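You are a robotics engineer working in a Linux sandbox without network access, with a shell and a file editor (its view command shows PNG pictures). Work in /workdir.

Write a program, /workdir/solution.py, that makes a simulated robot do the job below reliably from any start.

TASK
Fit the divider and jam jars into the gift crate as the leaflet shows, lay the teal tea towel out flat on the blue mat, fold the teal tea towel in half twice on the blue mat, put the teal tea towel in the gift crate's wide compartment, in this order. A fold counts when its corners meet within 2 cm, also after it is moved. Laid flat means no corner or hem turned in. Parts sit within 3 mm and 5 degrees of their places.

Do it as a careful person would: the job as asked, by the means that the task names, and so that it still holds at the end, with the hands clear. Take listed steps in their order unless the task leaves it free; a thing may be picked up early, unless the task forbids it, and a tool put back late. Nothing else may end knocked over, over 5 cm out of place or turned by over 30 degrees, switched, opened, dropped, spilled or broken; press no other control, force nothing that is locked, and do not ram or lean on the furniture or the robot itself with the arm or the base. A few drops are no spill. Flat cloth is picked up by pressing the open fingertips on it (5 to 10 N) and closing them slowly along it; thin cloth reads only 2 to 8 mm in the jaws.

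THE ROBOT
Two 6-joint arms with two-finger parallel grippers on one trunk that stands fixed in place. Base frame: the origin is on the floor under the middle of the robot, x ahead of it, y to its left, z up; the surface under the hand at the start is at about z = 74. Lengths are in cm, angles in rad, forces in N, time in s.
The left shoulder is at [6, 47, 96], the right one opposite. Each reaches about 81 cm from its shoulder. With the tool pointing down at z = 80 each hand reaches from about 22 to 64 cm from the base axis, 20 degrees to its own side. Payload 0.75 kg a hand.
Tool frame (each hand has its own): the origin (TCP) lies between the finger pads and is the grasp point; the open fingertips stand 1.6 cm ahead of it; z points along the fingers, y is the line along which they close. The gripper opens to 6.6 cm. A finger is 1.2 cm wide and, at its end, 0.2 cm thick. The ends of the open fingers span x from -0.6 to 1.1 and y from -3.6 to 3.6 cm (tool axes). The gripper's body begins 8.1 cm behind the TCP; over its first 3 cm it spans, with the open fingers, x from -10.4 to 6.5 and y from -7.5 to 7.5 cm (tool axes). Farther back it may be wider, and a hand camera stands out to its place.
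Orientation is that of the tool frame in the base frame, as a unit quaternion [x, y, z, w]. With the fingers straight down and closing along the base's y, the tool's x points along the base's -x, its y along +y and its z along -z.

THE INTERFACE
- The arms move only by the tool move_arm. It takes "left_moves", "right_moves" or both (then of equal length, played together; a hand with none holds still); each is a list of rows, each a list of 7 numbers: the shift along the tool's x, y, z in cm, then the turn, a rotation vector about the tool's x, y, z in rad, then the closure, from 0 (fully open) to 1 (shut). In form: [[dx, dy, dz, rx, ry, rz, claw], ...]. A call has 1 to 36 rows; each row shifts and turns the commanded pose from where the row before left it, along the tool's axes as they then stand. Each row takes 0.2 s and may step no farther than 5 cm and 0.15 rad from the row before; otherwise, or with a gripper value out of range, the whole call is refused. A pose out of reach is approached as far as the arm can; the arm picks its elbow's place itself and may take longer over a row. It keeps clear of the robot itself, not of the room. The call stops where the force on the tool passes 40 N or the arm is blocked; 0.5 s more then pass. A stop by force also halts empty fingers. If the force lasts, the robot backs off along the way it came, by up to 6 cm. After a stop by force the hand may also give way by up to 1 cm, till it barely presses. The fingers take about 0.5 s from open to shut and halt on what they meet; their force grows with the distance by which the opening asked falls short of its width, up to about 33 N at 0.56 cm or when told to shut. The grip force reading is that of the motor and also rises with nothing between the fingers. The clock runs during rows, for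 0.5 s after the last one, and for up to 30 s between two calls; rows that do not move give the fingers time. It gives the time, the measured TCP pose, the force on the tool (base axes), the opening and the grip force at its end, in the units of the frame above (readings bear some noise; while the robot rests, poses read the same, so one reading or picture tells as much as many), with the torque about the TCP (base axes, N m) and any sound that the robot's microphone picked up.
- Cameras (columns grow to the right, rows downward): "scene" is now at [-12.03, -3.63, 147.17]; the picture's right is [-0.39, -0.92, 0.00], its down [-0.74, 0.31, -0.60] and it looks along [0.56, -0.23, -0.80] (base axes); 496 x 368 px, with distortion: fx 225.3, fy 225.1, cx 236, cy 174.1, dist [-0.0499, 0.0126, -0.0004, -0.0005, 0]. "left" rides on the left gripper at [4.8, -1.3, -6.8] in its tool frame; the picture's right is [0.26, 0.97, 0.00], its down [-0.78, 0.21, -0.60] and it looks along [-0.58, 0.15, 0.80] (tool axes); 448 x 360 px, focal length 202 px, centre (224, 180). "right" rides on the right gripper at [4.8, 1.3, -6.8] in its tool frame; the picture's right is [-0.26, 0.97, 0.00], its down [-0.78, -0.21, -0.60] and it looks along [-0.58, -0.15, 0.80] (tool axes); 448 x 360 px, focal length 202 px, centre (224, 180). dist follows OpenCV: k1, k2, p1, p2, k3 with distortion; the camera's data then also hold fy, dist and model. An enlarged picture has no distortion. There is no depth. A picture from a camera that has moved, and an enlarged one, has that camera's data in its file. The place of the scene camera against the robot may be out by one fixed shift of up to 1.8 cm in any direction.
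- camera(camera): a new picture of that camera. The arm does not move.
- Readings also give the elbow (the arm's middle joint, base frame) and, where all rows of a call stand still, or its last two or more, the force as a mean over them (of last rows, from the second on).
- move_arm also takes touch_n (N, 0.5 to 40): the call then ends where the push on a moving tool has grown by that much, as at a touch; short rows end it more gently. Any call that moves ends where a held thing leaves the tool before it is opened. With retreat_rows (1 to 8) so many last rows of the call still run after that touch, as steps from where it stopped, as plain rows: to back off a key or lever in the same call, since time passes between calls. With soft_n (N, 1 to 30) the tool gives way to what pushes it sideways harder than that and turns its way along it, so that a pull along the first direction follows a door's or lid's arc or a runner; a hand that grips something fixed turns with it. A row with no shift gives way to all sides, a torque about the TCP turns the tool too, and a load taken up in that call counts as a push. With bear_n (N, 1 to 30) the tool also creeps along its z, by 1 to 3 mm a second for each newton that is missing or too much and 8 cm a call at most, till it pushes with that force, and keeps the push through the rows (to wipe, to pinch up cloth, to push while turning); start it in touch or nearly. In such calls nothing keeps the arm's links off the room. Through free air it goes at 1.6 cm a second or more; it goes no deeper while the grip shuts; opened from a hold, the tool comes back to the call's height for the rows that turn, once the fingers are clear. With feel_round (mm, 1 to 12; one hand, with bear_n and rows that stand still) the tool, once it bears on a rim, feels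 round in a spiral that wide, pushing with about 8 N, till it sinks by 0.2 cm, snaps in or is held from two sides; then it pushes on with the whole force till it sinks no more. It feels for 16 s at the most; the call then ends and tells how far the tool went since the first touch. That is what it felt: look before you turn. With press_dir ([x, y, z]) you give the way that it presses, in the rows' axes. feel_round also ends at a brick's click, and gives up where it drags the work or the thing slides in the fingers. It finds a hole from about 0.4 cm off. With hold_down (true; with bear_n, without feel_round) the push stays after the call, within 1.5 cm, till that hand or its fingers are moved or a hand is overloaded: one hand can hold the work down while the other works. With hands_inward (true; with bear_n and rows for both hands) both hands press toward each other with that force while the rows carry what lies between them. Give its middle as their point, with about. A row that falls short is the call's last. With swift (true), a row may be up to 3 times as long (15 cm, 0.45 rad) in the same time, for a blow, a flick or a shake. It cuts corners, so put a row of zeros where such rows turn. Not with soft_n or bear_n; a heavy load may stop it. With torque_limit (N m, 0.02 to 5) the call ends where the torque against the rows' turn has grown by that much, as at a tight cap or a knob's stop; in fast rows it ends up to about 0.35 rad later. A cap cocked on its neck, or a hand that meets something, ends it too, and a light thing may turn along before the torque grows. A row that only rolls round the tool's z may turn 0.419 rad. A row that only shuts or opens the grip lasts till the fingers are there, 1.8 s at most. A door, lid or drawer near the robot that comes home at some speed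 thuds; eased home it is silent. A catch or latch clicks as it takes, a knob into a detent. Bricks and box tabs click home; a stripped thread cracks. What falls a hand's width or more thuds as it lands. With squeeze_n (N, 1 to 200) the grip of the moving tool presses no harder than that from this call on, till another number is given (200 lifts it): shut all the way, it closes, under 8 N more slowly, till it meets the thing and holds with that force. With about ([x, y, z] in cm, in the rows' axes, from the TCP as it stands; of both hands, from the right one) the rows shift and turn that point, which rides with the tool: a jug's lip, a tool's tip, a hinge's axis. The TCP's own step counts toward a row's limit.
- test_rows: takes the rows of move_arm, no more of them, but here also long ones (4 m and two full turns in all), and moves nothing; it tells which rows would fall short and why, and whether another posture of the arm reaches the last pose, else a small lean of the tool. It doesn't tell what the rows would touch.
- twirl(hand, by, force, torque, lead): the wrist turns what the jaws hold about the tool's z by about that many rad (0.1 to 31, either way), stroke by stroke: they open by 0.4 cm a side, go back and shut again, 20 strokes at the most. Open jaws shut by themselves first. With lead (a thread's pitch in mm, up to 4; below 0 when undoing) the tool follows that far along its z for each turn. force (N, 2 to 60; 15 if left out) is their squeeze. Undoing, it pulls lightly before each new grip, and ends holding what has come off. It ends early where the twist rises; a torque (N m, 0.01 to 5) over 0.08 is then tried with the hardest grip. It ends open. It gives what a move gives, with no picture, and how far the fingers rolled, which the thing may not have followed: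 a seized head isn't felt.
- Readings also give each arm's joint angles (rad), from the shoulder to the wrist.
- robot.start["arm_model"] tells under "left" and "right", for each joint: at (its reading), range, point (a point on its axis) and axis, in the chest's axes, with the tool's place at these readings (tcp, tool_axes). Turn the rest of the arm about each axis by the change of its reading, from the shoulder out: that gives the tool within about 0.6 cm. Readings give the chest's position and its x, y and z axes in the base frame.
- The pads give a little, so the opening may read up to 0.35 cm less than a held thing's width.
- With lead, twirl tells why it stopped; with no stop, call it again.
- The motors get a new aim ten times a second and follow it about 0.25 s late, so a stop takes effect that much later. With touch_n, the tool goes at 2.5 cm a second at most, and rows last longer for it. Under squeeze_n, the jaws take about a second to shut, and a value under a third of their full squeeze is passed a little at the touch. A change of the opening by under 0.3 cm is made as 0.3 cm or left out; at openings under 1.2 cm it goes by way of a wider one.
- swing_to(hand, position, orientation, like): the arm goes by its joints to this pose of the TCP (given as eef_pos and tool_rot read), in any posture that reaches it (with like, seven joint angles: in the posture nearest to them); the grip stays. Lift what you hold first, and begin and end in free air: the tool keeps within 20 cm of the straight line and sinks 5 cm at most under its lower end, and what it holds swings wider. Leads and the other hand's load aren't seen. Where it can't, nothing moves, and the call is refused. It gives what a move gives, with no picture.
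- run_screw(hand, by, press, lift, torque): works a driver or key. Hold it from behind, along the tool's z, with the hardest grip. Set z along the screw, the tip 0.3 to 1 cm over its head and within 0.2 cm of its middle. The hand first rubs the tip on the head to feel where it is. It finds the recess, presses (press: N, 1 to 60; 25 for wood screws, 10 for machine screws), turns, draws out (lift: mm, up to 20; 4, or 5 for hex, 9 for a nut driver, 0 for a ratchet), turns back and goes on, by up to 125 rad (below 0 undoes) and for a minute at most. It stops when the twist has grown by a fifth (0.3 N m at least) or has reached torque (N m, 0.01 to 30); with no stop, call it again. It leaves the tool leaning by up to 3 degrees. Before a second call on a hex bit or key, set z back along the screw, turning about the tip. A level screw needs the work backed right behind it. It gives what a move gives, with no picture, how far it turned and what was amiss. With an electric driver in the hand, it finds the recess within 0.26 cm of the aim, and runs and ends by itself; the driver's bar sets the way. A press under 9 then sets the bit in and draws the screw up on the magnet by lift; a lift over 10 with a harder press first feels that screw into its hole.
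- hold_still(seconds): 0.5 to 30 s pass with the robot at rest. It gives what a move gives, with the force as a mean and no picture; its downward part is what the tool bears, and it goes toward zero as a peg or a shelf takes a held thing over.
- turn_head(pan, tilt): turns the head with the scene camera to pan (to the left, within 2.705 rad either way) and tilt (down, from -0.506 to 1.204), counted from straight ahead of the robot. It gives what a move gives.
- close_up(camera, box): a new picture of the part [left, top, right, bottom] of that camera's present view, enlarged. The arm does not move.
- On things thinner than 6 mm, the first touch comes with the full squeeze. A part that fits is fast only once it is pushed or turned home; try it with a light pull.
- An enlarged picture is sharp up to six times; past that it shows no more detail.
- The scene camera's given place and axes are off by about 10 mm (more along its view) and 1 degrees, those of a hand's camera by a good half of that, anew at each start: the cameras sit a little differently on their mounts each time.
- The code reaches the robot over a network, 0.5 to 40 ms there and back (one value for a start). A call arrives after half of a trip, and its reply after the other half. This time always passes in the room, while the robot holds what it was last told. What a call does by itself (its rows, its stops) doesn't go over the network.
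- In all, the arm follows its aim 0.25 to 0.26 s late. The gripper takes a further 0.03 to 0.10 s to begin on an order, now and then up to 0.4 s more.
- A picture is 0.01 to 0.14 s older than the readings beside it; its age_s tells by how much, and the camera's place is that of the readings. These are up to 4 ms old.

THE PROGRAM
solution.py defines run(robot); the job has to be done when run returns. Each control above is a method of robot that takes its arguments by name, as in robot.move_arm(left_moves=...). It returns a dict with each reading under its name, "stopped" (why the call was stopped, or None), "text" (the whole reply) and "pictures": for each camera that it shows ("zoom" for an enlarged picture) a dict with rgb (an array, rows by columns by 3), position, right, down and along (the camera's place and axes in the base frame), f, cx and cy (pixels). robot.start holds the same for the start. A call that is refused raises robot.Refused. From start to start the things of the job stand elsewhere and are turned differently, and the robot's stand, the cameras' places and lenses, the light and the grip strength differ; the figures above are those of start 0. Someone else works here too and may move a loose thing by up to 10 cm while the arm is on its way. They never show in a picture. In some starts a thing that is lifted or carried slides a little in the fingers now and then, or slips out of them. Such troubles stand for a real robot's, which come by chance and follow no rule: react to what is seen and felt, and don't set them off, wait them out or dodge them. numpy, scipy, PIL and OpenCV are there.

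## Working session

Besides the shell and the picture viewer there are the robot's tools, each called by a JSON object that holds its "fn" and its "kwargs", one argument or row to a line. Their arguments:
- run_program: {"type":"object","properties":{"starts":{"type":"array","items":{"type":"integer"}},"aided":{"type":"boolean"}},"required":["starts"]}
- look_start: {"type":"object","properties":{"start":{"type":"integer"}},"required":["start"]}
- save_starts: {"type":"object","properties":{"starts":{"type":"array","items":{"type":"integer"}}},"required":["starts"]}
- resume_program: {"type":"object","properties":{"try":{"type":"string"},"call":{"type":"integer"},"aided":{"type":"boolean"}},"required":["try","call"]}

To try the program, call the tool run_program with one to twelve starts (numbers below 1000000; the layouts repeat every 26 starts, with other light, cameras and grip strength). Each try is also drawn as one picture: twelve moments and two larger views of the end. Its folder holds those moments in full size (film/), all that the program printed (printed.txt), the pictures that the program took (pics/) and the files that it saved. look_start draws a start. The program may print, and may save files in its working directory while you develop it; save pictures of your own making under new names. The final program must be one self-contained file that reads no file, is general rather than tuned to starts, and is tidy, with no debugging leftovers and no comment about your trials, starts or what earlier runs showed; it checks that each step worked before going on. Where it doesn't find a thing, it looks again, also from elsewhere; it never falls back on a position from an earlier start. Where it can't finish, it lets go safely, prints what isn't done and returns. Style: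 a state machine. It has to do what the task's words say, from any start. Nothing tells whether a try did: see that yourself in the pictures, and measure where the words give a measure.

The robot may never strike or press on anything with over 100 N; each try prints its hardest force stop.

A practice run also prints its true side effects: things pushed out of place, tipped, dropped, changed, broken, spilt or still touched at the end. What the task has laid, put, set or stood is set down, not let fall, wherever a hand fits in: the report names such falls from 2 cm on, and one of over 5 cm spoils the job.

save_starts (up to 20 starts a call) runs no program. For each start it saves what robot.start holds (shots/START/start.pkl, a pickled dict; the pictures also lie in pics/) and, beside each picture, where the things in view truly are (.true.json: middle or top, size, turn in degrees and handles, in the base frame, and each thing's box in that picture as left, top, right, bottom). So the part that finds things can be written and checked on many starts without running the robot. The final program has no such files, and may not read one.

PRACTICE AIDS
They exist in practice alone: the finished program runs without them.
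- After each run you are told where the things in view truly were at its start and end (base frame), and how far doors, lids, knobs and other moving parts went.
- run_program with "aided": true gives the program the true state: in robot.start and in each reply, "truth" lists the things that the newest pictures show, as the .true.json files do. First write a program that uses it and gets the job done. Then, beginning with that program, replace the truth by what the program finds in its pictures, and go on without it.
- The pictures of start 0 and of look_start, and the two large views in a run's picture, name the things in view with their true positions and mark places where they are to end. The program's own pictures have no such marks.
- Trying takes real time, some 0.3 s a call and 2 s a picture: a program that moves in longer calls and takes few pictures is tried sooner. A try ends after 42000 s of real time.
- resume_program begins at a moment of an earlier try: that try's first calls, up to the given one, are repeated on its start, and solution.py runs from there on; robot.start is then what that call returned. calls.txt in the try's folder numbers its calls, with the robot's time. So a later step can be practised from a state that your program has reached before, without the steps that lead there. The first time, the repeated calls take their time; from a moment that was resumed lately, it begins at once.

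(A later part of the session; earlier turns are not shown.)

```bash
cd /workdir && cat src/20_vision.py src/30_rig.py; cat dev/e52.py dev/tw.py dev/logwrap.py dev/mk.sh
```

```text
# ---------------------------------------------------------------- pictures

class View:
    """A picture without distortion and the pose of the camera that took it (axes: right, down, along)."""

    def __init__(self, picture, pose=None):
        self.rgb = picture["rgb"].astype(np.float32)
        self.f, self.centre = picture["f"], np.array([picture["cx"], picture["cy"]], float)
        axes = np.array([picture["right"], picture["down"], picture["along"]], float).T
        self.given = Pose(picture["position"], Rotation.from_matrix(axes).as_matrix())
        self.pose = pose or self.given
        self.clear = np.ones(self.rgb.shape[:2], np.float32)

    def project(self, points, pose=None):
        p = (pose or self.pose).inv()(points)
        return self.centre + self.f * p[..., :2] / np.maximum(p[..., 2:], 0.1)

    def rays(self, pixels):
        """Directions in the camera's own axes."""
        p = (np.asarray(pixels, float) - self.centre) / self.f
        return np.concatenate([p, np.ones_like(p[..., :1])], axis=-1)

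    def onto(self, pixels, z=TABLE_Z, pose=None):
        """Where these pixels lie on the level plane at height z."""
        pose = pose or self.pose
        d = self.rays(pixels) @ pose.R.T
        return pose.p[:2] + d[..., :2] * (z - pose.p[2]) / np.minimum(d[..., 2:], -0.02)

    def sample(self, image, pixels):
        pixels = np.asarray(pixels, np.float32)
        flat = pixels.reshape(-1, pixels.shape[-2] if pixels.ndim > 2 else 1, 2)
        values = cv2.remap(image, flat[..., 0], flat[..., 1], cv2.INTER_LINEAR)
        return values.reshape(pixels.shape[:-1] + image.shape[2:])

    def hide(self, points):
        """Marks as hidden what the convex body with these corners covers."""
        depth = self.pose.inv()(points)[:, 2] - 0.5
        cuts = [a + (b - a) * da / (da - db) for a, da in zip(points, depth) for b, db in zip(points, depth) if da > 0 > db]
        if depth.max() > 0:
            corners = self.project(np.array([*points[depth > 0], *cuts]))
            cv2.fillConvexPoly(self.clear, cv2.convexHull(corners.astype(np.int32)), 0)

    def sees(self, pixels):
        return self.sample(self.clear, pixels) > 0.99


def plan_points(centre, half, pitch):
    """The points of a raster that covers centre ± half; its first axis runs along x."""
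    axes = [c + np.arange(-h, h + pitch / 2, pitch) for c, h in zip(centre, half)]
    return np.stack(np.meshgrid(*axes, indexing="ij"), axis=-1)


def disc(radius):
    return cv2.getStructuringElement(cv2.MORPH_ELLIPSE, (2 * int(radius) + 1,) * 2)


def opened(mask, radius):
    return cv2.morphologyEx(mask.astype(np.uint8), cv2.MORPH_OPEN, disc(radius)) > 0


def closed(mask, radius):
    return cv2.morphologyEx(mask.astype(np.uint8), cv2.MORPH_CLOSE, disc(radius)) > 0


# ---------------------------------------------------------------- the mat, whose grid calibrates cameras and arms

MAT_HALF = np.array([21.0, 26.0])
GRID = 2.0


def is_blue(rgb):
    r, g, b = np.moveaxis(cv2.GaussianBlur(rgb, (0, 0), 1.5), -1, 0)
    return (b - g > 0.13 * b) & (b > 60) & (g > 0.98 * r)


def is_pale(rgb):
    return (np.ptp(rgb, axis=-1) < 0.25 * rgb.max(axis=-1)) & (rgb[..., 1] > 90)


def find_mat(view):
    """The mat's middle: the place where its outline holds the most blue and the least bare table."""
    pitch = 0.5
    points = plan_points((45.0, 0.0), MAT_HALF + 25, pitch)
    top = view.sample(view.rgb, view.project(at(points, TABLE_Z)))
    blue = is_blue(top)
    votes = blue.astype(np.float32) - opened(is_pale(top) & ~blue, 1.5 / pitch)
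    score = cv2.boxFilter(votes, -1, tuple((2 * MAT_HALF[::-1] / pitch + 1).astype(int)),
                          borderType=cv2.BORDER_CONSTANT)
    return points[np.unravel_index(score.argmax(), score.shape)] if score.max() > 0.15 else None


def mat_cell(views, mat):
    """The shift by whole grid cells that puts the mat's outline where these views show it."""
    normals = np.repeat([[1, 0], [-1, 0], [0, 1], [0, -1]], 50, axis=0)
    outline = mat + MAT_HALF * (normals + np.abs(normals[:, ::-1]) * np.tile(np.linspace(-1, 1, 50), 4)[:, None])
    shifts = plan_points((0, 0), (4 * GRID,) * 2, GRID).reshape(-1, 2)
    score = np.zeros(len(shifts))
    for view in views:
        blue, pale = (mask.astype(np.float32) for mask in (is_blue(view.rgb), is_pale(view.rgb)))
        inner, outer = (view.project(at(outline + shifts[:, None] + d * normals, TABLE_Z)) for d in (-0.8, 0.8))
        score += np.sum(view.sample(blue, inner) * view.sample(pale, outer) - view.sample(blue, outer), axis=1)
    return shifts[score.argmax()]


def grid_points(view, mat):
    """Pixels on the mat's lines, the axis (0 or 1) that each one fixes, and a pixel's size along that axis."""
    blue = ndimage.binary_erosion(closed(is_blue(view.rgb), 3), iterations=3)
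    grey = view.rgb[..., 0] + view.rgb[..., 1]
    xx, xy, yy = (ndimage.gaussian_filter(grey, 1.1, order=o) for o in ((0, 2), (1, 1), (2, 0)))
    ridge = np.maximum(np.hypot((xx - yy) / 2, xy) - (xx + yy) / 2, 0) * blue
    line = blue & (ridge > np.percentile(ridge[blue], 85)) if blue.any() else blue
    angle = np.arctan2(*(cv2.GaussianBlur(t * ridge, (0, 0), 1.5)[line] for t in (-2 * xy, yy - xx))) / 2
    pixels, normal = np.argwhere(line)[:, ::-1].astype(float), along(angle).T
    points = view.onto(pixels)
    way = np.abs(unit(view.onto(pixels + across(normal.T).T) - points))
    axis = way.argmin(axis=1)
    size = np.abs(view.onto(pixels + normal) - points)[np.arange(len(axis)), axis]
    keep = (way.max(axis=1) > 0.92) & (size < 0.33) & np.all(np.abs(points - mat) < MAT_HALF + 1, axis=1)
    return pixels[keep][::2], axis[keep][::2], size[keep][::2]


def fit_grid(view, mat):
    """The camera's pose from the mat's lines, taken in the grid cell nearest to view.pose; None if they don't show."""
    pixels, axis, size = grid_points(view, mat)
    if len(pixels) < 300:
        return None

    def off_line(pose, use):
        value = view.onto(pixels[use], pose=pose)[np.arange(use.sum()), axis[use]] - (mat + MAT_HALF)[axis[use]]
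        return (value + GRID / 2) % GRID - GRID / 2

    points = view.onto(pixels)
    radius = max((np.linalg.norm(points - seed, axis=1) for seed in points[::20]), key=lambda r: (r < 4).sum())
    phase = [np.angle(np.exp(2j * np.pi / GRID * off_line(view.pose, (radius < 4) & (axis == k))).sum())
             for k in (0, 1)]
    start, x = view.pose.shifted(at(phase, 0) * -GRID / (2 * np.pi)), np.zeros(6)
    for reach in (4, 6, 9, 13, 19, 28, 70):
        use = radius < reach
        fit = least_squares(lambda x: np.r_[off_line(start.nudged(x), use) / np.hypot(size[use], 0.03),
                                            x[:3] / 0.02, x[3:] / 0.5], x, loss="cauchy", f_scale=1.5, max_nfev=12)
        x = fit.x
    if np.mean(np.abs(fit.fun) < 1.2) < 0.7:
        return None
    pose = start.nudged(x)
    return pose.shifted(at(GRID * np.round((view.pose.p - pose.p) / GRID), 0))


def fit_arm(arm, given_mount, shots):
    """Sets the arm's joint offsets, base shift and camera mount from (joints, reading, camera pose) of some views."""
    spread = np.repeat([0.006, 0.04, 2.0, 0.008, 0.5], 3)

    def misfit(x):
        arm.offsets, arm.base, arm.mount = x[:6], x[6:9], given_mount.nudged(x[9:])
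        errors = [seen.offset_from(arm.true_pose(q, reading) @ arm.mount) for q, reading, seen in shots]
        return np.r_[(np.array(errors) / np.repeat([0.002, 0.05], 3)).ravel(), x / spread]

    spread[0], spread[8] = 0.025, 0.15
    return np.median(np.abs(misfit(least_squares(misfit, np.zeros(15), loss="soft_l1", x_scale=spread).x)))


# ---------------------------------------------------------------- the robot with its cameras

FINGER = np.array([[-0.7, 0.0, 1.7], [1.0, 0.0, 1.7], [-0.7, 0.4, 1.7], [1.6, 0.0, -3], [1.6, 4.0, -3],
                   [-1.5, 0.0, -5.5], [-1.5, 1.0, -8], [-1.5, 6, -8], [1.6, 0.0, -5.5], [1.6, 5, -5.5]])

TRUNK_FRONT, TRUNK_TOP = 18.3, 83.5


class Rig(Body):
    """The robot in a frame that is tied to the mat; the head stays still once the mat is found."""

    def __init__(self, robot):
        super().__init__(robot)
        self.mat = self.scene = None

    def park(self, *arms, opening=None):
        routes = {}
        for arm in arms or self.arms:
            side = np.sign(arm.shoulder[1])
            rest = arm.reach(np.array([30.0, 58.0 * side, TABLE_Z + 30]), 0.45 * side)
            routes[arm] = [arm.reach(at(arm.tip, max(arm.tip[2], TABLE_Z + 14)), arm.yaw) or arm.pose, rest]
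        self.move(routes, opening=opening)

    def look(self, arm):
        view = View(self.robot.camera(camera=arm.side)["pictures"][arm.side], arm.mount and arm.pose @ arm.mount)
        for side in (-1, 1):
            view.hide(arm.pose((FINGER + [0, arm.width / 2, 0]) * [1, side, 1]))
        return view

    def survey(self, centre, half, z=(TABLE_Z, TABLE_Z)):
        """An enlarged scene picture of the box over centre ± half."""
        corners = np.array([at(np.add(centre, np.multiply(half, s)), h)
                            for s in ((-1, -1), (-1, 1), (1, 1), (1, -1)) for h in z])
        pixels = self.scene.project(corners)
        middle, size = (pixels.max(axis=0) + pixels.min(axis=0)) / 2, np.array(self.scene.rgb.shape[1::-1])
        half_box = size * min(0.5, (np.ptp(pixels, axis=0) / size).max() / 2)
        middle = np.clip(middle, half_box, size - half_box)
        box = [int(v) for v in (*middle - half_box, *middle + half_box)]
        view = View(self.robot.close_up(camera="scene", box=box)["pictures"]["zoom"], self.scene.pose)
        view.hide(np.array([[x, y, TRUNK_TOP] for x in (0, TRUNK_FRONT) for y in (-65, 65)]))
        return view

    def aim_head(self, pan):
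        """Turns the head to the table, finds the mat and calibrates the scene camera on it."""
        self.note(self.robot.turn_head(pan=pan, tilt=0.9))
        self.scene = View(self.robot.camera(camera="scene")["pictures"]["scene"])
        mat = find_mat(self.scene)
        view = None if mat is None else self.survey(mat, MAT_HALF + 3)
        pose = view and fit_grid(view, mat)
        if pose is None:
            raise Retry("the mat is not in view")
        view.pose = pose
        self.mat = mat + mat_cell([view], mat)
        self.scene.pose = pose

    def calibrate(self, arm):
        """Finds the arm's joint offsets and its camera's mount from views of the mat in several postures."""
        side = np.sign(arm.shoulder[1])
        spots = [(-20, 4, 28, 0.8, 0.0), (-8, 2, 20, 0.0, 0.0), (-2, 0, 14, 0.7, 0.0), (4, 0, 10, 1.5, 0.15),
                 (-10, -6, 13, 2.6, 0.0), (6, 2, 12, 0.6, -0.2), (-10, -4, 9, -0.3, 0.2), (-6, -4, 14, -1.1, 0.0),
                 (-2, 0, 10, -1.9, -0.15)]
        shots, views = [], []
        for x, y, height, roll, lean in spots:
            xy = self.mat + [x, y - (10 if side < 0 else 0)]
            way = unit(xy - arm.shoulder[:2])
            xy = arm.shoulder[:2] + way * min(dist(xy, arm.shoulder[:2]), 63.0)
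            self.go(arm, arm.reach(at(xy, TABLE_Z + height), heading(way) + side * roll, lean * across(way)),
                    opening=FULL_OPENING)
            view = self.look(arm)
            view.pose = fit_grid(view, self.mat)
            if view.pose:
                views.append(view)
                shots.append((arm.q, arm.reading, view.pose))
                misfit = fit_arm(arm, arm.reading.inv() @ view.given, shots)
                self.note(self.reply)
        if len(shots) < 4 or misfit > 1.5:
            raise Retry(f"the {arm.side} hand could not be calibrated")
        arm.base = arm.base + at(-mat_cell(views, self.mat), 0)
        self.note(self.reply)
        dbg('cal', len(shots), round(misfit, 2))  # DBG

    def recentre(self):
        """Moves the frame from the mat's roughly known place to where the arms' own readings put it."""
        shift = at(np.mean([arm.base for arm in self.arms], axis=0), 0)
        self.mat, self.scene.pose = self.mat - shift[:2], self.scene.pose.shifted(-shift)
        for arm in self.arms:
            arm.base, arm.goal = arm.base - shift, arm.goal.shifted(-shift)
        self.note(self.reply)
def run(robot):
    g=boot(robot,Folder)
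    try:
        for k in range(3):
            _,a,b=see(g,'look')[0]
            plan=g.lay_plan(a,b,g.free_place(),1); dbg('place',g.free_place(),plan and [round(p[0].cost,2) for p in plan])
            if plan and plan[0][0].cost<.55: break
            g.drag_corner(g.left,a,np.array([31.,-2]))
        g.lay_out(plan)
        see(g,'flat')
    except Retry as e: print('RETRY',e); dbg('RETRY',e)
def truth_towel(g):
    t=g.robot.thing('towel'); return t and np.array(t['own_corners'])
def dbg_towel(g,tag,pic=True):
    if not g.robot.start.get('truth'): return
    if pic: g.survey((45,0),(25,35),(TABLE_Z,TABLE_Z+25*(tag in('hang',))))
    t=g.robot.thing('towel')
    if t: dbg('T',g.robot.n,tag,'w',g.left.width,g.right.width,'top',t['top_z'],'open',t['lies_open'],t['own_corners'])
def boot(robot,cls):
    r=_Log(robot); g=cls(r); g.park(opening=6.6); g.aim_head(-0.05)
    for a in g.arms: g.calibrate(a); g.park(a)
    g.recentre(); g.survey_crate(); return g
def see(g,tag):
    C=g.survey_towel(); dbg_towel(g,tag,False); oc=truth_towel(g)
    P,size=C.rectangle(); Q,_=C.rectangle(TOWEL)
    dbg('  rect',P.p[:2],round(P.yaw,2),size,'flaw %.2f %.2f'%(C.flaw(P,size),C.flaw(Q,TOWEL)),keep=(C.top.astype(np.uint8),C.points[0,0],C.outline,oc))
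    name=lambda c:'' if oc is None else '%d/%.1f'%(np.argmin(np.linalg.norm(oc[:,:2]-c.p,axis=1)),np.linalg.norm(oc[:,:2]-c.p,axis=1).min())
    pairs=g.corner_pairs()
    dbg('  pairs',[('%.2f'%s,name(a),name(b)) for s,a,b in pairs[:3]])
    return pairs
def dbg_hand(g,arm,tag=''):
    if not g.robot.start.get('truth'): return
    v=g.survey(arm.tip[:2],(8,8),(TABLE_Z,arm.tip[2]+2)).rgb.astype(np.uint8)
    h=g.robot.close_up(camera=arm.side,box=[104,50,344,242])['pictures']['zoom']['rgb']
    dbg('  hand',tag,keep=(cv2.resize(v,(330,245)),cv2.resize(h,(305,245))))
def _plain(o):
    if isinstance(o,np.ndarray) or o is None or isinstance(o,(str,int,float,bool,np.generic)): return o
    if isinstance(o,(list,tuple)): return type(o)(map(_plain,o))
    if isinstance(o,dict): return {k:_plain(v) for k,v in o.items() if k!='pictures'}
    return ('@obj',type(o).__name__,{k:('@arm',v.side) if k=='arm' else _plain(v) for k,v in o.__dict__.items() if k not in('robot','arms')})
def _live(o,g=None):
    if isinstance(o,tuple) and o and isinstance(o[0],str) and o[0]=='@arm': return getattr(g,o[1])
    if isinstance(o,tuple) and o and isinstance(o[0],str) and o[0]=='@obj':
        c=globals()[o[1]]; x=c.__new__(c); x.__dict__.update({k:_live(v,g) for k,v in o[2].items()}); return x
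    if isinstance(o,(list,tuple)): return type(o)(_live(v,g) for v in o)
    if isinstance(o,dict): return {k:_live(v,g) for k,v in o.items()}
    return o
def snap(g,tag,*extra):
    c,g.cloth=g.cloth,None; _pk.dump((_plain(g),_plain(extra)),open(f'snap_{tag}.pkl','wb')); g.cloth=c; dbg('SNAP',tag,'call',g.robot.n)
def restore(robot,run,tag,cls):
    s,extra=_pk.load(open(f'/workdir/runs/{run}/snap_{tag}.pkl','rb')); g=_live(s); g.__class__=cls; g.robot=_Log(robot); g.arms=(g.left,g.right)
    g.robot.start=dict(g.robot.start,truth=g.robot.start.get('truth') or [1]); return (g,*_live(extra,g))
def variant():
    p='/workdir/tmp/variant'; n=int(open(p).read()); open(p,'w').write(str(n+1)); dbg('VARIANT',n); return n


import pickle as _pk, time as _tm
np.set_printoptions(precision=2, suppress=True, linewidth=170)
class _Log:
    def __init__(s, robot):
        s.r = robot; s.start = robot.start; s.Refused = robot.Refused; s.f = open('log.pkl', 'wb'); s.n = 0
        s.truth = robot.start.get('truth')
        _pk.dump(('start', {}, s.strip(robot.start), 0), s.f)
    def strip(s, r):
        r = dict(r); r['pictures'] = {c: {k: v for k, v in p.items() if k != 'rgb'} for c, p in r.get('pictures', {}).items()}; return r
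    def __getattr__(s, name):
        def f(**k):
            t = _tm.time(); s.n += 1; r = getattr(s.r, name)(**k); s.truth = r.get('truth')
            _pk.dump((name, k, s.strip(r), _tm.time() - t), s.f); s.f.flush(); return r
        return f
    def thing(s, name):
        return next((t for t in s.truth or [] if name in t['name']), None)

def pack(v): return dict(rgb=v.rgb.astype(np.uint8),f=v.f,cx=v.centre[0],cy=v.centre[1],position=v.pose.p,right=v.pose.R[:,0],down=v.pose.R[:,1],along=v.pose.R[:,2],clear=v.clear>0)
_dbg=open('dbg.txt','w'); _keep=open('keep.pkl','wb')
def dbg(*a,keep=None):
    print(*a,file=_dbg,flush=True)
    if keep: _pk.dump((' '.join(map(str,a)),[pack(k) if isinstance(k,View) else (k.p,k.R) if isinstance(k,Pose) else k for k in keep]),_keep); _keep.flush()
#!/bin/bash
# mk.sh eN [extra files]
cd /workdir; e=$1; shift; cat src/[0-8]*.py dev/logwrap.py "$@" dev/$e.py > solution.py
```

```bash
cd /workdir && cat dev/cl.py
```

```text
perp=across
class X:
    def __init__(s,robot):
        s.r=_Log(robot); s.b=Rig(s.r); s.L,s.R=s.b.arms
        s.L.offsets=np.radians([-0.42,0.06,-0.12,1.51,0.02,1.34]); s.L.base=np.array([-.05,-.08,-.08])
        s.R.offsets=np.radians([-0.02,0.08,-0.07,-0.2,1.18,2.02]); s.R.base=np.array([.36,.09,-.07]); s.b.note(s.b.reply)
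        for a in s.b.arms: a.claw=claw_for(a.width) if a.width>1 else 1.; s.b.jump(a,a.pose)
    def home(s): s.b.park()
    def T(s,box=[160,100,330,230]):
        s.r.close_up(camera='scene',box=box); s.t=s.r.thing('towel'); s.c=np.array(s.t['own_corners']); return s.c
    def hand(s,a): s.r.close_up(camera=a.side,box=[84,20,364,244])
def cc(s,tag='',box=[160,100,330,230]):
    s.T(box); t=s.t; print(s.r.n,tag,'w',s.L.width,s.R.width,'top',t['top_z'],t['lies_open'],s.c.tolist()); return s.c[:,:2]
def tool(arm,tip,yaw,level=True,extra=(0,0)):
    P=arm.reach(np.array(tip,float),yaw,np.array(extra),level)
    if P is None: print('unreachable',arm.side,tip,yaw); raise Retry
    return P
def hover(s,arm,P,opening,h=.9):
    b=s.b; far=dist(arm.pose.p,P.p)>10
    b.go(arm,*([P.shifted([0,0,8])] if far else []),P.shifted([0,0,3]),opening=opening)
    b.go(arm,P.shifted([0,0,h]),step=1); return arm.pose.p-P.p
def cpinch(s,arm,C,d,yaw,w=4,inset=1.4,force=5,travel=None,roll=.015,n=12,lift=2):
    travel=w if travel is None else travel
    G=C+d*(inset+travel); Q=tool(arm,at(G,74.1),yaw,extra=d*roll)
    yo=Q.R[:,1]*np.sign(Q.R[:,1]@at(d,0))
    P=Q.shifted(at(-d*travel,0)+yo*w/2); e=hover(s,arm,P,w)
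    k=np.r_[np.zeros(7),np.arange(1,n+1)/n,1,1]
    st=s.b.press(arm,force,[at(Q.p-P.p,0)*t for t in k],w*(1-k)); e1=arm.pose.p-Q.p
    s.b.jump(arm,Q.shifted([0,0,lift])); print(' pinch',arm.side,arm.width,e,e1,arm.pose.p-Q.p,st or '')
    if arm.width<.1: raise Retry
    return G
def smooth(s,arm,out,w=4.5,force=3,n=12,up=5):
    k=np.r_[np.zeros(5),np.arange(1,n+1)/n,1]; p0=arm.pose
    st=s.b.press(arm,force,[at(out,0)*w/2*t for t in k],w*k); e=arm.pose.p-p0.p-at(out,0)*w/2
    s.b.jump(arm,arm.pose.shifted([0,0,up])); print(' smooth',arm.side,e,st or '')
def pair(s,keys,span,ya,step=2.5):
    """keys: (x,y,h,angle of the line R->L); ya: tool yaws relative to that line"""
    ro={a:[tool(a,at(np.array([x,y])+sg*span/2*along(t),74.1+h),t+ya[a],level=h<3) for x,y,h,t in keys] for a,sg in((s.L,1),(s.R,-1))}
    st=s.b.move(ro,step=step)
    if st: print('STOP',st[:100])
def release(s,outs,w=5,n=8,up=5):
    b=s.b; k=np.arange(1,n+1)/n
    b.send({a:a.rows([a.command.shifted(at(o,0)*w/2*t) for t in k],[claw_for(w*t) for t in k]) for a,o in outs.items()})
    b.move({a:[a.pose.shifted(at(o*.5,1.5)),a.pose.shifted(at(o*.5,up))] for a,o in outs.items()},step=1)
def pair(s,keys,span,ya,step=2.5,lean=.7):
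    """keys: (x,y,h,angle of the line R->L,hang 0..1)"""
    ro={a:[tool(a,at(np.array([x,y])+sg*span/2*along(t),74.1+h),t+ya[a]*(1-u),level=h<3,extra=-sg*along(t)*lean*u) for x,y,h,t,u in keys] for a,sg in((s.L,1),(s.R,-1))}
    st=s.b.move(ro,step=step)
    if st: print('STOP',st[:100])
def gather(s,arm,xy,yaw,w=5,force=5,n=14,lift=0,shift=(0,0),w1=0):
    """xy: where the lowest edge of the fingertips bears"""
    Q=tool(arm,at(xy,74.1),yaw); ex=Q.R[:,0]; lo=np.interp(ex[2],[-.06,.06],[1.1,-.6])
    Q=tool(arm,at(xy,74.1)-ex*lo,yaw); e=hover(s,arm,Q,w)
    k=np.r_[np.zeros(7),np.arange(1,n+1)/n,1,1]
    st=s.b.press(arm,force,[at(shift,0)*t for t in k],w+(w1-w)*k); e1=arm.pose.p-Q.p
    s.b.jump(arm,arm.pose.shifted([0,0,1.2+lift])); print(' gather',arm.side,arm.width,e,e1,round(ex[2],2),st or '')
    return Q
def pr(s,keys,span,step=2.5,**o):
    """keys: (x,y,h,angle of the line R->L,roll: tips trail toward -x of the pair, inward lean)"""
    ro={}
    for a,sg in((s.L,1),(s.R,-1)):
        ro[a]=[tool(a,at(np.array([x,y])+sg*span/2*along(t),74.1+h),t+s.ya[a],level=True,extra=perp(along(t))*roll) for x,y,h,t,roll in keys]
    st=s.b.move(ro,step=step,**o)
    if st: print('STOP',st[:100])
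def slip_off(s,arms,out,w=2.5,n=5):
    """open with the lower finger staying put, then draw the fingers off"""
    b=s.b; k=np.arange(1,n+1)/n; rows={}
    for a in arms:
        y=a.command.R[:,1]; y=y*np.sign(y@at(-out,1)); rows[a]=a.rows([a.command.shifted(y*w/2*t) for t in k],[claw_for(w*t) for t in k])
    b.send(rows)
    b.move({a:[a.pose.shifted(at(out*2.5,.8)),a.pose.shifted(at(out*4,3)),a.pose.shifted(at(out*4,8))] for a in arms},step=1)
def midfold(x,far,near,pf,pn,w,Y,xh,half,W=[150,20,370,220],ff=5,fn=5):
    L,R=x.L,x.R; b=x.b; d=unit(pf-pn); yaw=heading(d); c0=x.T()[:,:2]; u=perp(d)
    gather(x,far,pf,yaw,w,ff); c=x.T()[:,:2]; x.hand(far); print('  along',(c-c0)@u,'across',(c-c0)@d)
    x.adj(c,c0) if hasattr(x,'adj') else 0
    gather(x,near,pn,yaw,w,fn); c=x.T()[:,:2]; x.hand(near); print('  along',(c-c0)@u,'across',(c-c0)@d)
    t=heading(L.tip-R.tip); x.ya={a:wrap(yaw-t) for a in (L,R)}; span=dist(L.tip[:2],R.tip[:2])+.3; mid=(L.tip+R.tip)[:2]/2; H=np.pi/2; h=half-w/2
    print('span',span)
    pr(x,[(*mid,h*.5,t,0),(*(mid*.7+.3*np.array([xh,Y])),h+2,.8*t+.2*H,0),(xh,Y,h+3,H,0),(xh-5,Y,h+2,H,0)],span); cc(x,'hang',W)
    pr(x,[(xh-3,Y,h,H,0),(xh+4,Y,h-4,H,.1),(xh+h*.6,Y,h*.5,H,.3),(xh+h-2,Y,3,H,.5),(xh+h,Y,.8,H,.5)],span,step=1.5); cc(x,'down')
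    slip_off(x,(L,R),along(0)); x.home(); return cc(x,'rel')
def solo(x,a,keys,yaw,step=2.5,**o):
    """keys: (xy,h,lean vector)"""
    st=x.b.go(a,*[tool(a,at(np.array(p,float),74.1+h),yaw,level=False,extra=np.array(l,float)) for p,h,l in keys],step=step,**o)
    if st: print('STOP',st[:100])
def profile(L,slack=10,roll=.5):
    """(distance before the end, height, roll)"""
    T=L-2+slack
    return [(T,L+1,0),(T-slack,L-2,.1*roll),((L-2)*.5,(L-2)*.5+.3,.6*roll),(2,2.5,roll),(0,.8,roll)]
def gaps(c):
    return [round(dist(c[i],c[j]),1) for i,j in((0,1),(2,3),(0,3),(1,2),(0,2),(1,3))]
def fold1(x,inset=1.5,w=5,xe=49,Y=-7,W=[150,20,370,220]):
    b=x.b; L,R=b.arms
    c=cc(x); pl=(c[0]+c[1])/2; pr_=(c[2]+c[3])/2; d=unit(pl-pr_); t=heading(d); u=perp(d)
    gather(x,R,pr_+inset*d,t,w,5); c1=x.T()[:,:2]; x.hand(R); print('  moved',(c1-c)@u,(c1-c)@d)
    pl=(c1[0]+c1[1])/2
    gather(x,L,pl-inset*d,t-np.pi,w,5); c1=x.T()[:,:2]; x.hand(L); print('  moved',(c1-c)@u,(c1-c)@d)
    t=heading(L.tip-R.tip); x.ya={R:0,L:-np.pi}; span=dist(L.tip[:2],R.tip[:2])+.3; mid=(L.tip+R.tip)[:2]/2; H=np.pi/2; h=14.5
    P=profile(h)
    pr(x,[(*mid,h*.5,t,0),(*mid,h+3,t,0),(xe-P[0][0],Y,h+3,H,0)],span); cc(x,'hang',W)
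    pr(x,[(xe-s,Y,z,H,r) for s,z,r in P],span,step=1.5); cc(x,'down')
    slip_off(x,(L,R),along(0)); x.home(); c=cc(x,'rel'); print(gaps(c)); return c
def fold2(x,inset=4.5,w=5,force=7,pre=None,lay=-np.pi/2,end=(42,-18),W=[150,20,370,220],slack=10):
    b=x.b; L,R=b.arms
    c=cc(x); hem=c.mean(0); u=unit(c[0]+c[1]-c[2]-c[3]); d=-perp(u); yaw=heading(d); m=hem+inset*d
    if pre:
        gather(x,R,hem+pre*d,yaw,w,force); c1=x.T()[:,:2]; print('  moved',(c1-c)@u,(c1-c)@d)
        x.hand(R); b.grip([R],w,4); b.go(R,R.pose.shifted([0,0,4])); cc(x,"pre")
    gather(x,R,m,yaw,w,force); c1=x.T()[:,:2]; x.hand(R); print('  moved',(c1-c)@u,(c1-c)@d)
    Z=(0,0); v=along(lay); P=profile(20.5,slack); end=np.array(end,float)
    solo(x,R,[(m,8,Z)],yaw,1.5); cc(x,'8',W)
    y2=lay+np.pi/2
    solo(x,R,[(m,24,Z)],yaw,1.5); solo(x,R,[(end-v*P[0][0],24,Z)],y2); cc(x,'24',W)
    solo(x,R,[(end-v*s,z,-v*r) for s,z,r in P],y2,1.5); cc(x,'down')
    slip_off(x,(R,),v); x.home(); c=cc(x,'rel'); print(gaps(c)); return c
def variant():
    p='/workdir/tmp/variant'; n=int(open(p).read()); open(p,'w').write(str(n+1)); print('VARIANT',n); return n
def strip_frame(c):
    hem=c.mean(0); u=unit(c[0]+c[1]-c[2]-c[3]); return hem,u,-perp(u)
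def hang_lay(x,m,yaw,lay=-np.pi/2,end=(40,-22),slack=10,L=20.5,W=[150,20,370,220]):
    R=x.R; Z=(0,0); v=along(lay); P=profile(L,slack); end=np.array(end,float); y2=lay+np.pi/2
    solo(x,R,[(m,24,Z)],yaw,1.5); solo(x,R,[(end-v*P[0][0],24,Z)],y2); cc(x,'24',W)
    solo(x,R,[(end-v*s,z,-v*r) for s,z,r in P],y2,1.5)
    slip_off(x,(R,),v); x.home(); c=cc(x,'rel'); print(gaps(c)); return c
def lower_pose(arm,xy,v,yaw,roll,w,h=0.):
    """tool whose outer (lower) fingertip is at xy, h above the mat, leaning toward v"""
    P=tool(arm,at(xy,74.1+h),yaw,level=True,extra=v*roll); y=P.R[:,1]*np.sign(P.R[:,1]@at(v,1))
    P=tool(arm,at(xy,74.1+h)+y*w/2,yaw,level=True,extra=v*roll)
    low=min(0,P.R[2,0]*1.1,-P.R[2,0]*.6)
    return P.shifted([0,0,-low+.2*np.sin(roll)]),y
def scoop(x,arm,E,v,yaw,roll=.6,w=5,depth=2.,force=2,back=1.5,trace=None,n=8):
    b=x.b; P,y=lower_pose(arm,E-v*back,v,yaw,roll,w); e=hover(x,arm,P,w,.7)
    path=[np.zeros(3)]*5+[at(v*(back+depth)*t,0) for t in np.arange(1,n+1)/n]
    if trace is not None:
        m=int(np.linalg.norm(trace)/.6); path+=[path[-1]+at(trace*t,0) for t in np.arange(1,m+1)/m]
    st=b.press(arm,force,path,[w]*len(path)); e1=arm.pose.p-P.p-path[-1]; x.hand(arm)
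    k=np.arange(1,7)/6
    b.send({arm:arm.rows([arm.command.shifted(-y*w/2*t+UP*.25) for t in k]+[arm.command.shifted(-y*w/2+UP*.25)]*2,[claw_for(w*(1-t)) for t in k]+[1,1])})
    b.jump(arm,arm.pose.shifted([0,0,1.5])); print(' scoop',arm.side,arm.width,e,e1,st or '')
def hang_lay(x,m,yaw,lay=-np.pi/2,end=(40,-25),slack=5,L=20.5,drag=12,hd=1.5,roll=.6,W=[150,20,370,220]):
    R=x.R; Z=(0,0); v=along(lay); P=profile(L,slack,roll); end=np.array(end,float); y2=lay+np.pi/2; e0=end-v*drag
    solo(x,R,[(m,L+3.5,Z)],yaw,1.5); solo(x,R,[(e0-v*P[0][0],L+3.5,Z)],y2); cc(x,'24',W)
    solo(x,R,[(e0-v*s,max(z,hd),-v*r) for s,z,r in P],y2,1.5); print(gaps(cc(x,'down')))
    solo(x,R,[(end,hd,-v*roll),(end,.8,-v*roll)],y2,1.5); print(gaps(cc(x,'dragged')))
    slip_off(x,(R,),v); x.home(); c=cc(x,'rel'); print(gaps(c)); return c
class Bar:
    def __init__(s,x,stretch=.2):
        s.x=x; L,R=x.L,x.R; s.t=heading(L.tip-R.tip); s.mid=(L.tip+R.tip)/2; F=Pose(s.mid,rot_z(s.t)); s.rel={}
        for a,sg in((L,1),(R,-1)):
            P=F.inv()@a.pose; s.rel[a]=P.shifted([sg*stretch/2,0,-(a.tip[2]-s.mid[2])])
    def go(s,keys,step=2.5):
        """keys: (xy,h,angle,roll: tips toward the left of R->L)"""
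        ro={a:[Pose(at(np.array(p,float),74.1+h),rot_z(t)@turn([r,0,0]))@P for p,h,t,r in keys] for a,P in s.rel.items()}
        m={a.side:[round(a.margin(P),2) for P in r] for a,r in ro.items()}
        if min(min(v) for v in m.values())<0: print('margins',m); raise Retry
        st=s.x.b.move(ro,step=step)
        if st: print('STOP',st[:100])
def gather(s,arm,xy,yaw,w=5,force=5,n=14,lift=0,shift=(0,0),w1=0,extra=(0,0),h=.9):
    """xy: where the lowest edge of the fingertips bears"""
    Q=tool(arm,at(xy,74.1),yaw,extra=extra); ex=Q.R[:,0]; lo=np.interp(ex[2],[-.06,.06],[1.1,-.6])
    Q=tool(arm,at(xy,74.1)-ex*lo,yaw,extra=extra); e=hover(s,arm,Q,w,h)
    k=np.r_[np.zeros(7),np.arange(1,n+1)/n,1,1]
    st=s.b.press(arm,force,[at(shift,0)*t for t in k],w+(w1-w)*k); e1=arm.pose.p-Q.p
    s.b.jump(arm,arm.pose.shifted([0,0,1.2+lift])); print(' gather',arm.side,arm.width,e,e1,round(ex[2],2),st or '')
    return Q
def fold2(x,ic=14.5,ih=2,lift=2,W=[150,20,370,220]):
    b=x.b; L,R=b.arms
    c=x.T()[:,:2]; hem,u,d=strip_frame(c); yaw=heading(d)
    def g(a,p,w,f,**k):
        gather(x,a,p,yaw,w,f,**k); c1=x.T()[:,:2]; print('  moved',(c1-c)@u,(c1-c)@d)
        if 'w1' in k: b.go(a,a.pose.shifted([0,0,4]))
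    g(R,hem+ic*d,6.6,3,w1=2.); g(R,hem+ic*d,6.6,2,lift=lift); x.hand(R)
    P=tool(L,at(hem+ih*d,80),yaw,extra=d*.5); b.go(L,P.shifted(at(u*22,8)),P.shifted(at(u*12,0)),P,opening=6.6)
    g(L,hem+ih*d,6.6,2,extra=d*.5); x.hand(L)
    if min(L.width,R.width)<.28: return
    return fold2b(x)
def fold2b(x,W=[150,20,370,220],H=2.1):
    b=x.b; L,R=b.arms
    B=Bar(x); t=B.t; t=H+wrap(t-H); m=B.mid[:2]; h=18.5; P=profile(h,5); e=np.array([33,-10.]); v=along(H-np.pi/2)
    B.go([(m,10,t,0),((34,-6),h+3,t,0),((33,-6),h+3,(t+H)/2,-.1),((38,-7),h+3,H,-.3),(e+v*P[0][0],h+2,H,-.5)]); cc(x,'hang',W)
    B.go([(e+v*s,z,H,-.3-.2*s/P[0][0]) for s,z,r in P],1.5); print(gaps(cc(x,'down')))
    slip_off(x,(L,R),-v); b.move({a:[a.pose.shifted([0,sg*12,4])] for a,sg in((L,1),(R,-1))}); x.home(); c=cc(x,'rel'); print(gaps(c)); return c
def epinch(s,arm,E,d,yaw,w=5,deep=3,force=3,roll=.03,n=12,lift=1.5):
    """E: point on the edge, d: inward; the inner finger stays `deep` inside while the outer one sweeps in"""
    Q=tool(arm,at(E+d*deep,74.1),yaw,extra=d*roll); yo=Q.R[:,1]*np.sign(Q.R[:,1]@at(d,0))
    P=Q.shifted(at(-d*w,0)+yo*w/2); e=hover(s,arm,P,w)
    k=np.r_[np.zeros(7),np.arange(1,n+1)/n,1,1]
    st=s.b.press(arm,force,[at(Q.p-P.p,0)*t for t in k],w*(1-k)); e1=arm.pose.p-Q.p
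    s.b.jump(arm,Q.shifted([0,0,lift])); print(' pinch',arm.side,arm.width,e,e1,st or '')
    return E+d*deep
def flip(x,kind,W=[150,20,370,220],yf=-22):
    b=x.b; L,R=b.arms; Z=(0,0)
    c=cc(x); hem,u,d=strip_frame(c); C=(c[2]+c[3])/2
    if kind=='diag': din=unit(u+d); G=epinch(x,R,C,din,heading(din)-np.pi/2,w=5,deep=3.5); off=(2.5,2.5)
    else: G=epinch(x,R,C+d*kind[0],u,heading(d),w=5,deep=kind[1]); off=(kind[1],kind[0])
    yaw=R.yaw; cc(x,'held'); x.hand(R)
    solo(x,R,[(G+u*1,8,Z),((G[0],yf),23,Z)],yaw,1.5); c=cc(x,'up',W)
    T=(c[0]+c[1])/2; F=np.array([G[0],yf]); u=unit(T+off[1]*d-F); d=-perp(u); T=T+off[1]*d-off[0]*u
    if kind=='diag': yaw=heading(unit(d-u))+np.pi/2
    solo(x,R,[(F+u*2,20,Z),((F+T)/2,13,-u*.15),(T-u*2,4,-u*.3),(T,1.2,-u*.3)],yaw,1.5); print(gaps(cc(x,'down'))); x.hand(R)
    slip_off(x,(R,),u); x.home(); c=cc(x,'rel'); print(gaps(c)); return c
def epinch(s,arm,E,d,yaw,w=5,deep=3,force=5,dh=.35,n=14,lift=1.5,wmin=1.5):
    """E: point on the edge, d: inward; the inner finger stays `deep` inside, dh above the outer one, which sweeps in"""
    def pose(o):
        r=np.arcsin(dh/max(o,wmin)); return tool(arm,at(E+d*(deep-o/2*np.cos(r)),74.1+o/2*np.sin(r)),yaw,extra=d*r)
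    P=pose(w); e=hover(s,arm,P,w); ws=w*(1-np.r_[np.zeros(7),np.arange(1,n+1)/n,1,1]); c0=arm.command
    cm=[Pose(c0.p+Q.p-P.p,Q.R@P.R.T@c0.R) for Q in map(pose,ws)]
    st=s.b.send({arm:arm.rows(cm,[claw_for(o) for o in ws])},bear_n=force,press_dir=(c0.R.T@-UP).tolist()); Q=pose(0); e1=arm.pose.p-Q.p
    s.b.jump(arm,Q.shifted([0,0,lift])); print(' pinch',arm.side,arm.width,e,e1,st or '')
    return E+d*deep
def flip(x,inset=3.5,deep=3,W=[150,20,370,220],yf=-24,hh=22):
    b=x.b; L,R=b.arms; Z=(0,0)
    c=cc(x); hem,u,d=strip_frame(c); C=(c[2]+c[3])/2
    G=epinch(x,R,C+d*inset,u,heading(d),w=deep+2,deep=deep,force=8,dh=.35)
    yaw=R.yaw
    solo(x,R,[(G+u*1,8,Z),((G[0],yf),hh,Z)],yaw,1.5); c=cc(x,'up',W)
    T=(c[0]+c[1])/2; F=np.array([G[0],yf]); u=unit(T+inset*d-F); d=-perp(u); T=T+inset*d-deep*u; yaw=heading(d)
    solo(x,R,[(F+u*2,hh-3,Z),((F+T)/2,hh*.55,-u*.15)],yaw,1.5); cc(x,'mid',W)
    solo(x,R,[(T-u*2,4,-u*.3),(T,1.2,-u*.5)],yaw,1.5); print(gaps(cc(x,'down'))); x.hand(R)
    slip_off(x,(R,),u); x.home(); c=cc(x,'rel'); print(gaps(c)); return c
def flip(x,inset=3.5,deep=3,force=3,dh=.35,W=[150,20,370,220],yf=14,hh=22):
    b=x.b; L,R=b.arms; Z=(0,0)
    c=cc(x); hem,u,d=strip_frame(c); C=(c[0]+c[1])/2; u=-u
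    G=epinch(x,L,C+d*inset,u,heading(d),w=deep+2,deep=deep,force=force,dh=dh); x.hand(L)
    yaw=L.yaw
    solo(x,L,[(G+u*1,8,Z),((G[0],yf),hh,Z)],yaw,1.5); c=cc(x,'up',W)
    T=(c[2]+c[3])/2; F=np.array([G[0],yf]); u=unit(T+inset*d-F); d=perp(u); T=T+inset*d-deep*u; yaw=heading(d)
    solo(x,L,[(F+u*2,hh-3,Z),((F+T)/2,hh*.55,-u*.15)],yaw,1.5); cc(x,'mid',W)
    solo(x,L,[(T-u*2,4,-u*.15),(T,1.2,-u*.2)],yaw,1.5); print(gaps(cc(x,'down'))); x.hand(L)
    slip_off(x,(L,),u); x.home(); c=cc(x,'rel'); print(gaps(c)); return c
def lowflip(x,inset=7,hh=5,deep=3,force=3,dh=.35,W=[130,80,350,245],drag=22):
    b=x.b; L,R=b.arms; Z=(0,0)
    c=cc(x); hem,u,d=strip_frame(c); C=(c[0]+c[1])/2; u=-u
    G=epinch(x,L,C+d*inset,u,heading(d),w=deep+2,deep=deep,force=force,dh=dh)
    yaw=L.yaw; F=G-u*drag
    solo(x,L,[(F,1.5,Z)],yaw,2.5); c=cc(x,'dragged',W)
    T=(c[2]+c[3])/2; u=unit(T+inset*d-F); d=perp(u); T=T+inset*d-deep*u; yaw=heading(d)
    solo(x,L,[(F+u*1.5,hh*.7,-u*.2),(F+u*5,hh,-u*.5),(F+u*10,hh,-u*.5)],yaw,1.5); cc(x,'turned',W)
    solo(x,L,[((F+T)/2,hh,-u*.5)],yaw,1.5); cc(x,'mid',W)
    solo(x,L,[(T-u*3,hh*.7,-u*.3),(T,1.2,-u*.3)],yaw,1.5); print(gaps(cc(x,'down'))); x.hand(L)
    slip_off(x,(L,),u); x.home(); c=cc(x,'rel'); print(gaps(c)); return c
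def lowflip(x,inset=7,hh=5,deep=3,force=3,dh=.35,W=[130,80,350,245],drag=24,lip=2.2,h2=None):
    b=x.b; L,R=b.arms; Z=(0,0); h2=h2 or hh
    c=x.T()[:,:2]; hem,u,d=strip_frame(c); C=(c[0]+c[1])/2; u=-u
    G=epinch(x,L,C+d*inset,u,heading(d),w=deep+2,deep=deep,force=force,dh=dh)
    yaw=L.yaw; F=G-u*drag
    solo(x,L,[(F,1.5,Z)],yaw,2.5); c=x.T()[:,:2]
    T=(c[2]+c[3])/2; u=unit(T+inset*d-F); d=perp(u); T=T+inset*d-lip*u; yaw=heading(d)
    solo(x,L,[(F+u*1.5,hh*.7,-u*.2),(F+u*5,hh,-u*.5),(F+u*15,hh,-u*.5),(T-u*10,h2,-u*.4),(T-u*2,h2,-u*.3)],yaw,1.5)
    for i in range(5):
        c=x.T()[:,:2]; T=(c[2]+c[3])/2+inset*d-lip*u; rest=(T-L.tip[:2])@u; print('  rest',round(rest,1),x.c.tolist())
        if rest<1.3: break
        solo(x,L,[(T-u*.8,h2,-u*.3)],yaw,1)
    solo(x,L,[(T,1.2,-u*.3)],yaw,1); print(gaps(cc(x,'down'))); x.hand(L)
    slip_off(x,(L,),u); x.home(); c=cc(x,'rel'); print(gaps(c)); return c,u
def carry(x,u,inset=7,deep=3,dh=.7,roll=1.2,W=[130,80,350,245]):
    b=x.b; R=x.R; Z=(0,0); c=x.T()[:,:2]; d=perp(u); C=c.mean(0); C=C+u*((c-C)@u).max()
    G=epinch(x,R,C+d*inset,-u,heading(d),w=deep+2,deep=deep,force=3,dh=dh); x.hand(R); yaw=R.yaw
    solo(x,R,[(G,4,Z),(G-u*3,12,u*roll*.4),(G-u*8,24,u*roll*.5)],yaw,1.5); print(gaps(cc(x,'hang',[150,20,370,220]))); x.hand(R)
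    v=along(-.3); E=np.array([52,-14.]); y2=heading(perp(v))
    solo(x,R,[(E-v*22,24,v*roll)],y2,2.5); print(gaps(cc(x,'hang',[150,20,370,220])))
    solo(x,R,[(E-v*20,19,v*roll),(E-v*16,16,v*roll*.8),(E-v*8,10,v*roll*.4),(E-v*2,3,Z),(E,1.2,Z)],y2,1.5); print(gaps(cc(x,'down')))
    slip_off(x,(R,),v); x.home(); c=cc(x,'rel'); print(gaps(c)); return c
def carry2(x,R,off=0,deep=3,dh=.7,force=3,roll=0,W=[130,80,350,245],drag=2):
    b=x.b; Z=(0,0); c=cc(x); u=np.array([0,-1.]); d=perp(u); C=c.mean(0)
    G=epinch(x,R,C+d*16.7-u*(11-off),-d,heading(-u) if R is x.R else heading(u),w=deep+2.5,deep=deep,force=force,dh=dh); x.hand(R); yaw=R.yaw; print(gaps(cc(x,'held')))
    solo(x,R,[(G,3,Z),(G-d*3,10,Z),(G-d*8,18,Z)],yaw,1.5); print(gaps(cc(x,'hang',[150,20,370,220]))); x.hand(R)
    v=along(.6); E=np.array([50,8.]); y2=yaw+.6; L=16.5-deep
    solo(x,R,[(E-v*(L+drag),18,Z)],y2,2.5)
    solo(x,R,[(E-v*(L+drag),L+1,Z),(E-v*(L-1+drag*.5),L-2.5,Z),(E-v*(L*.5+drag*.5),L*.5,-v*roll*.5),(E-v*2,2.5,-v*roll),(E,1.2,-v*roll)],y2,1.5); print(gaps(cc(x,'down')))
    slip_off(x,(R,),v); x.home(); c=cc(x,'rel'); print(gaps(c)); return c
```

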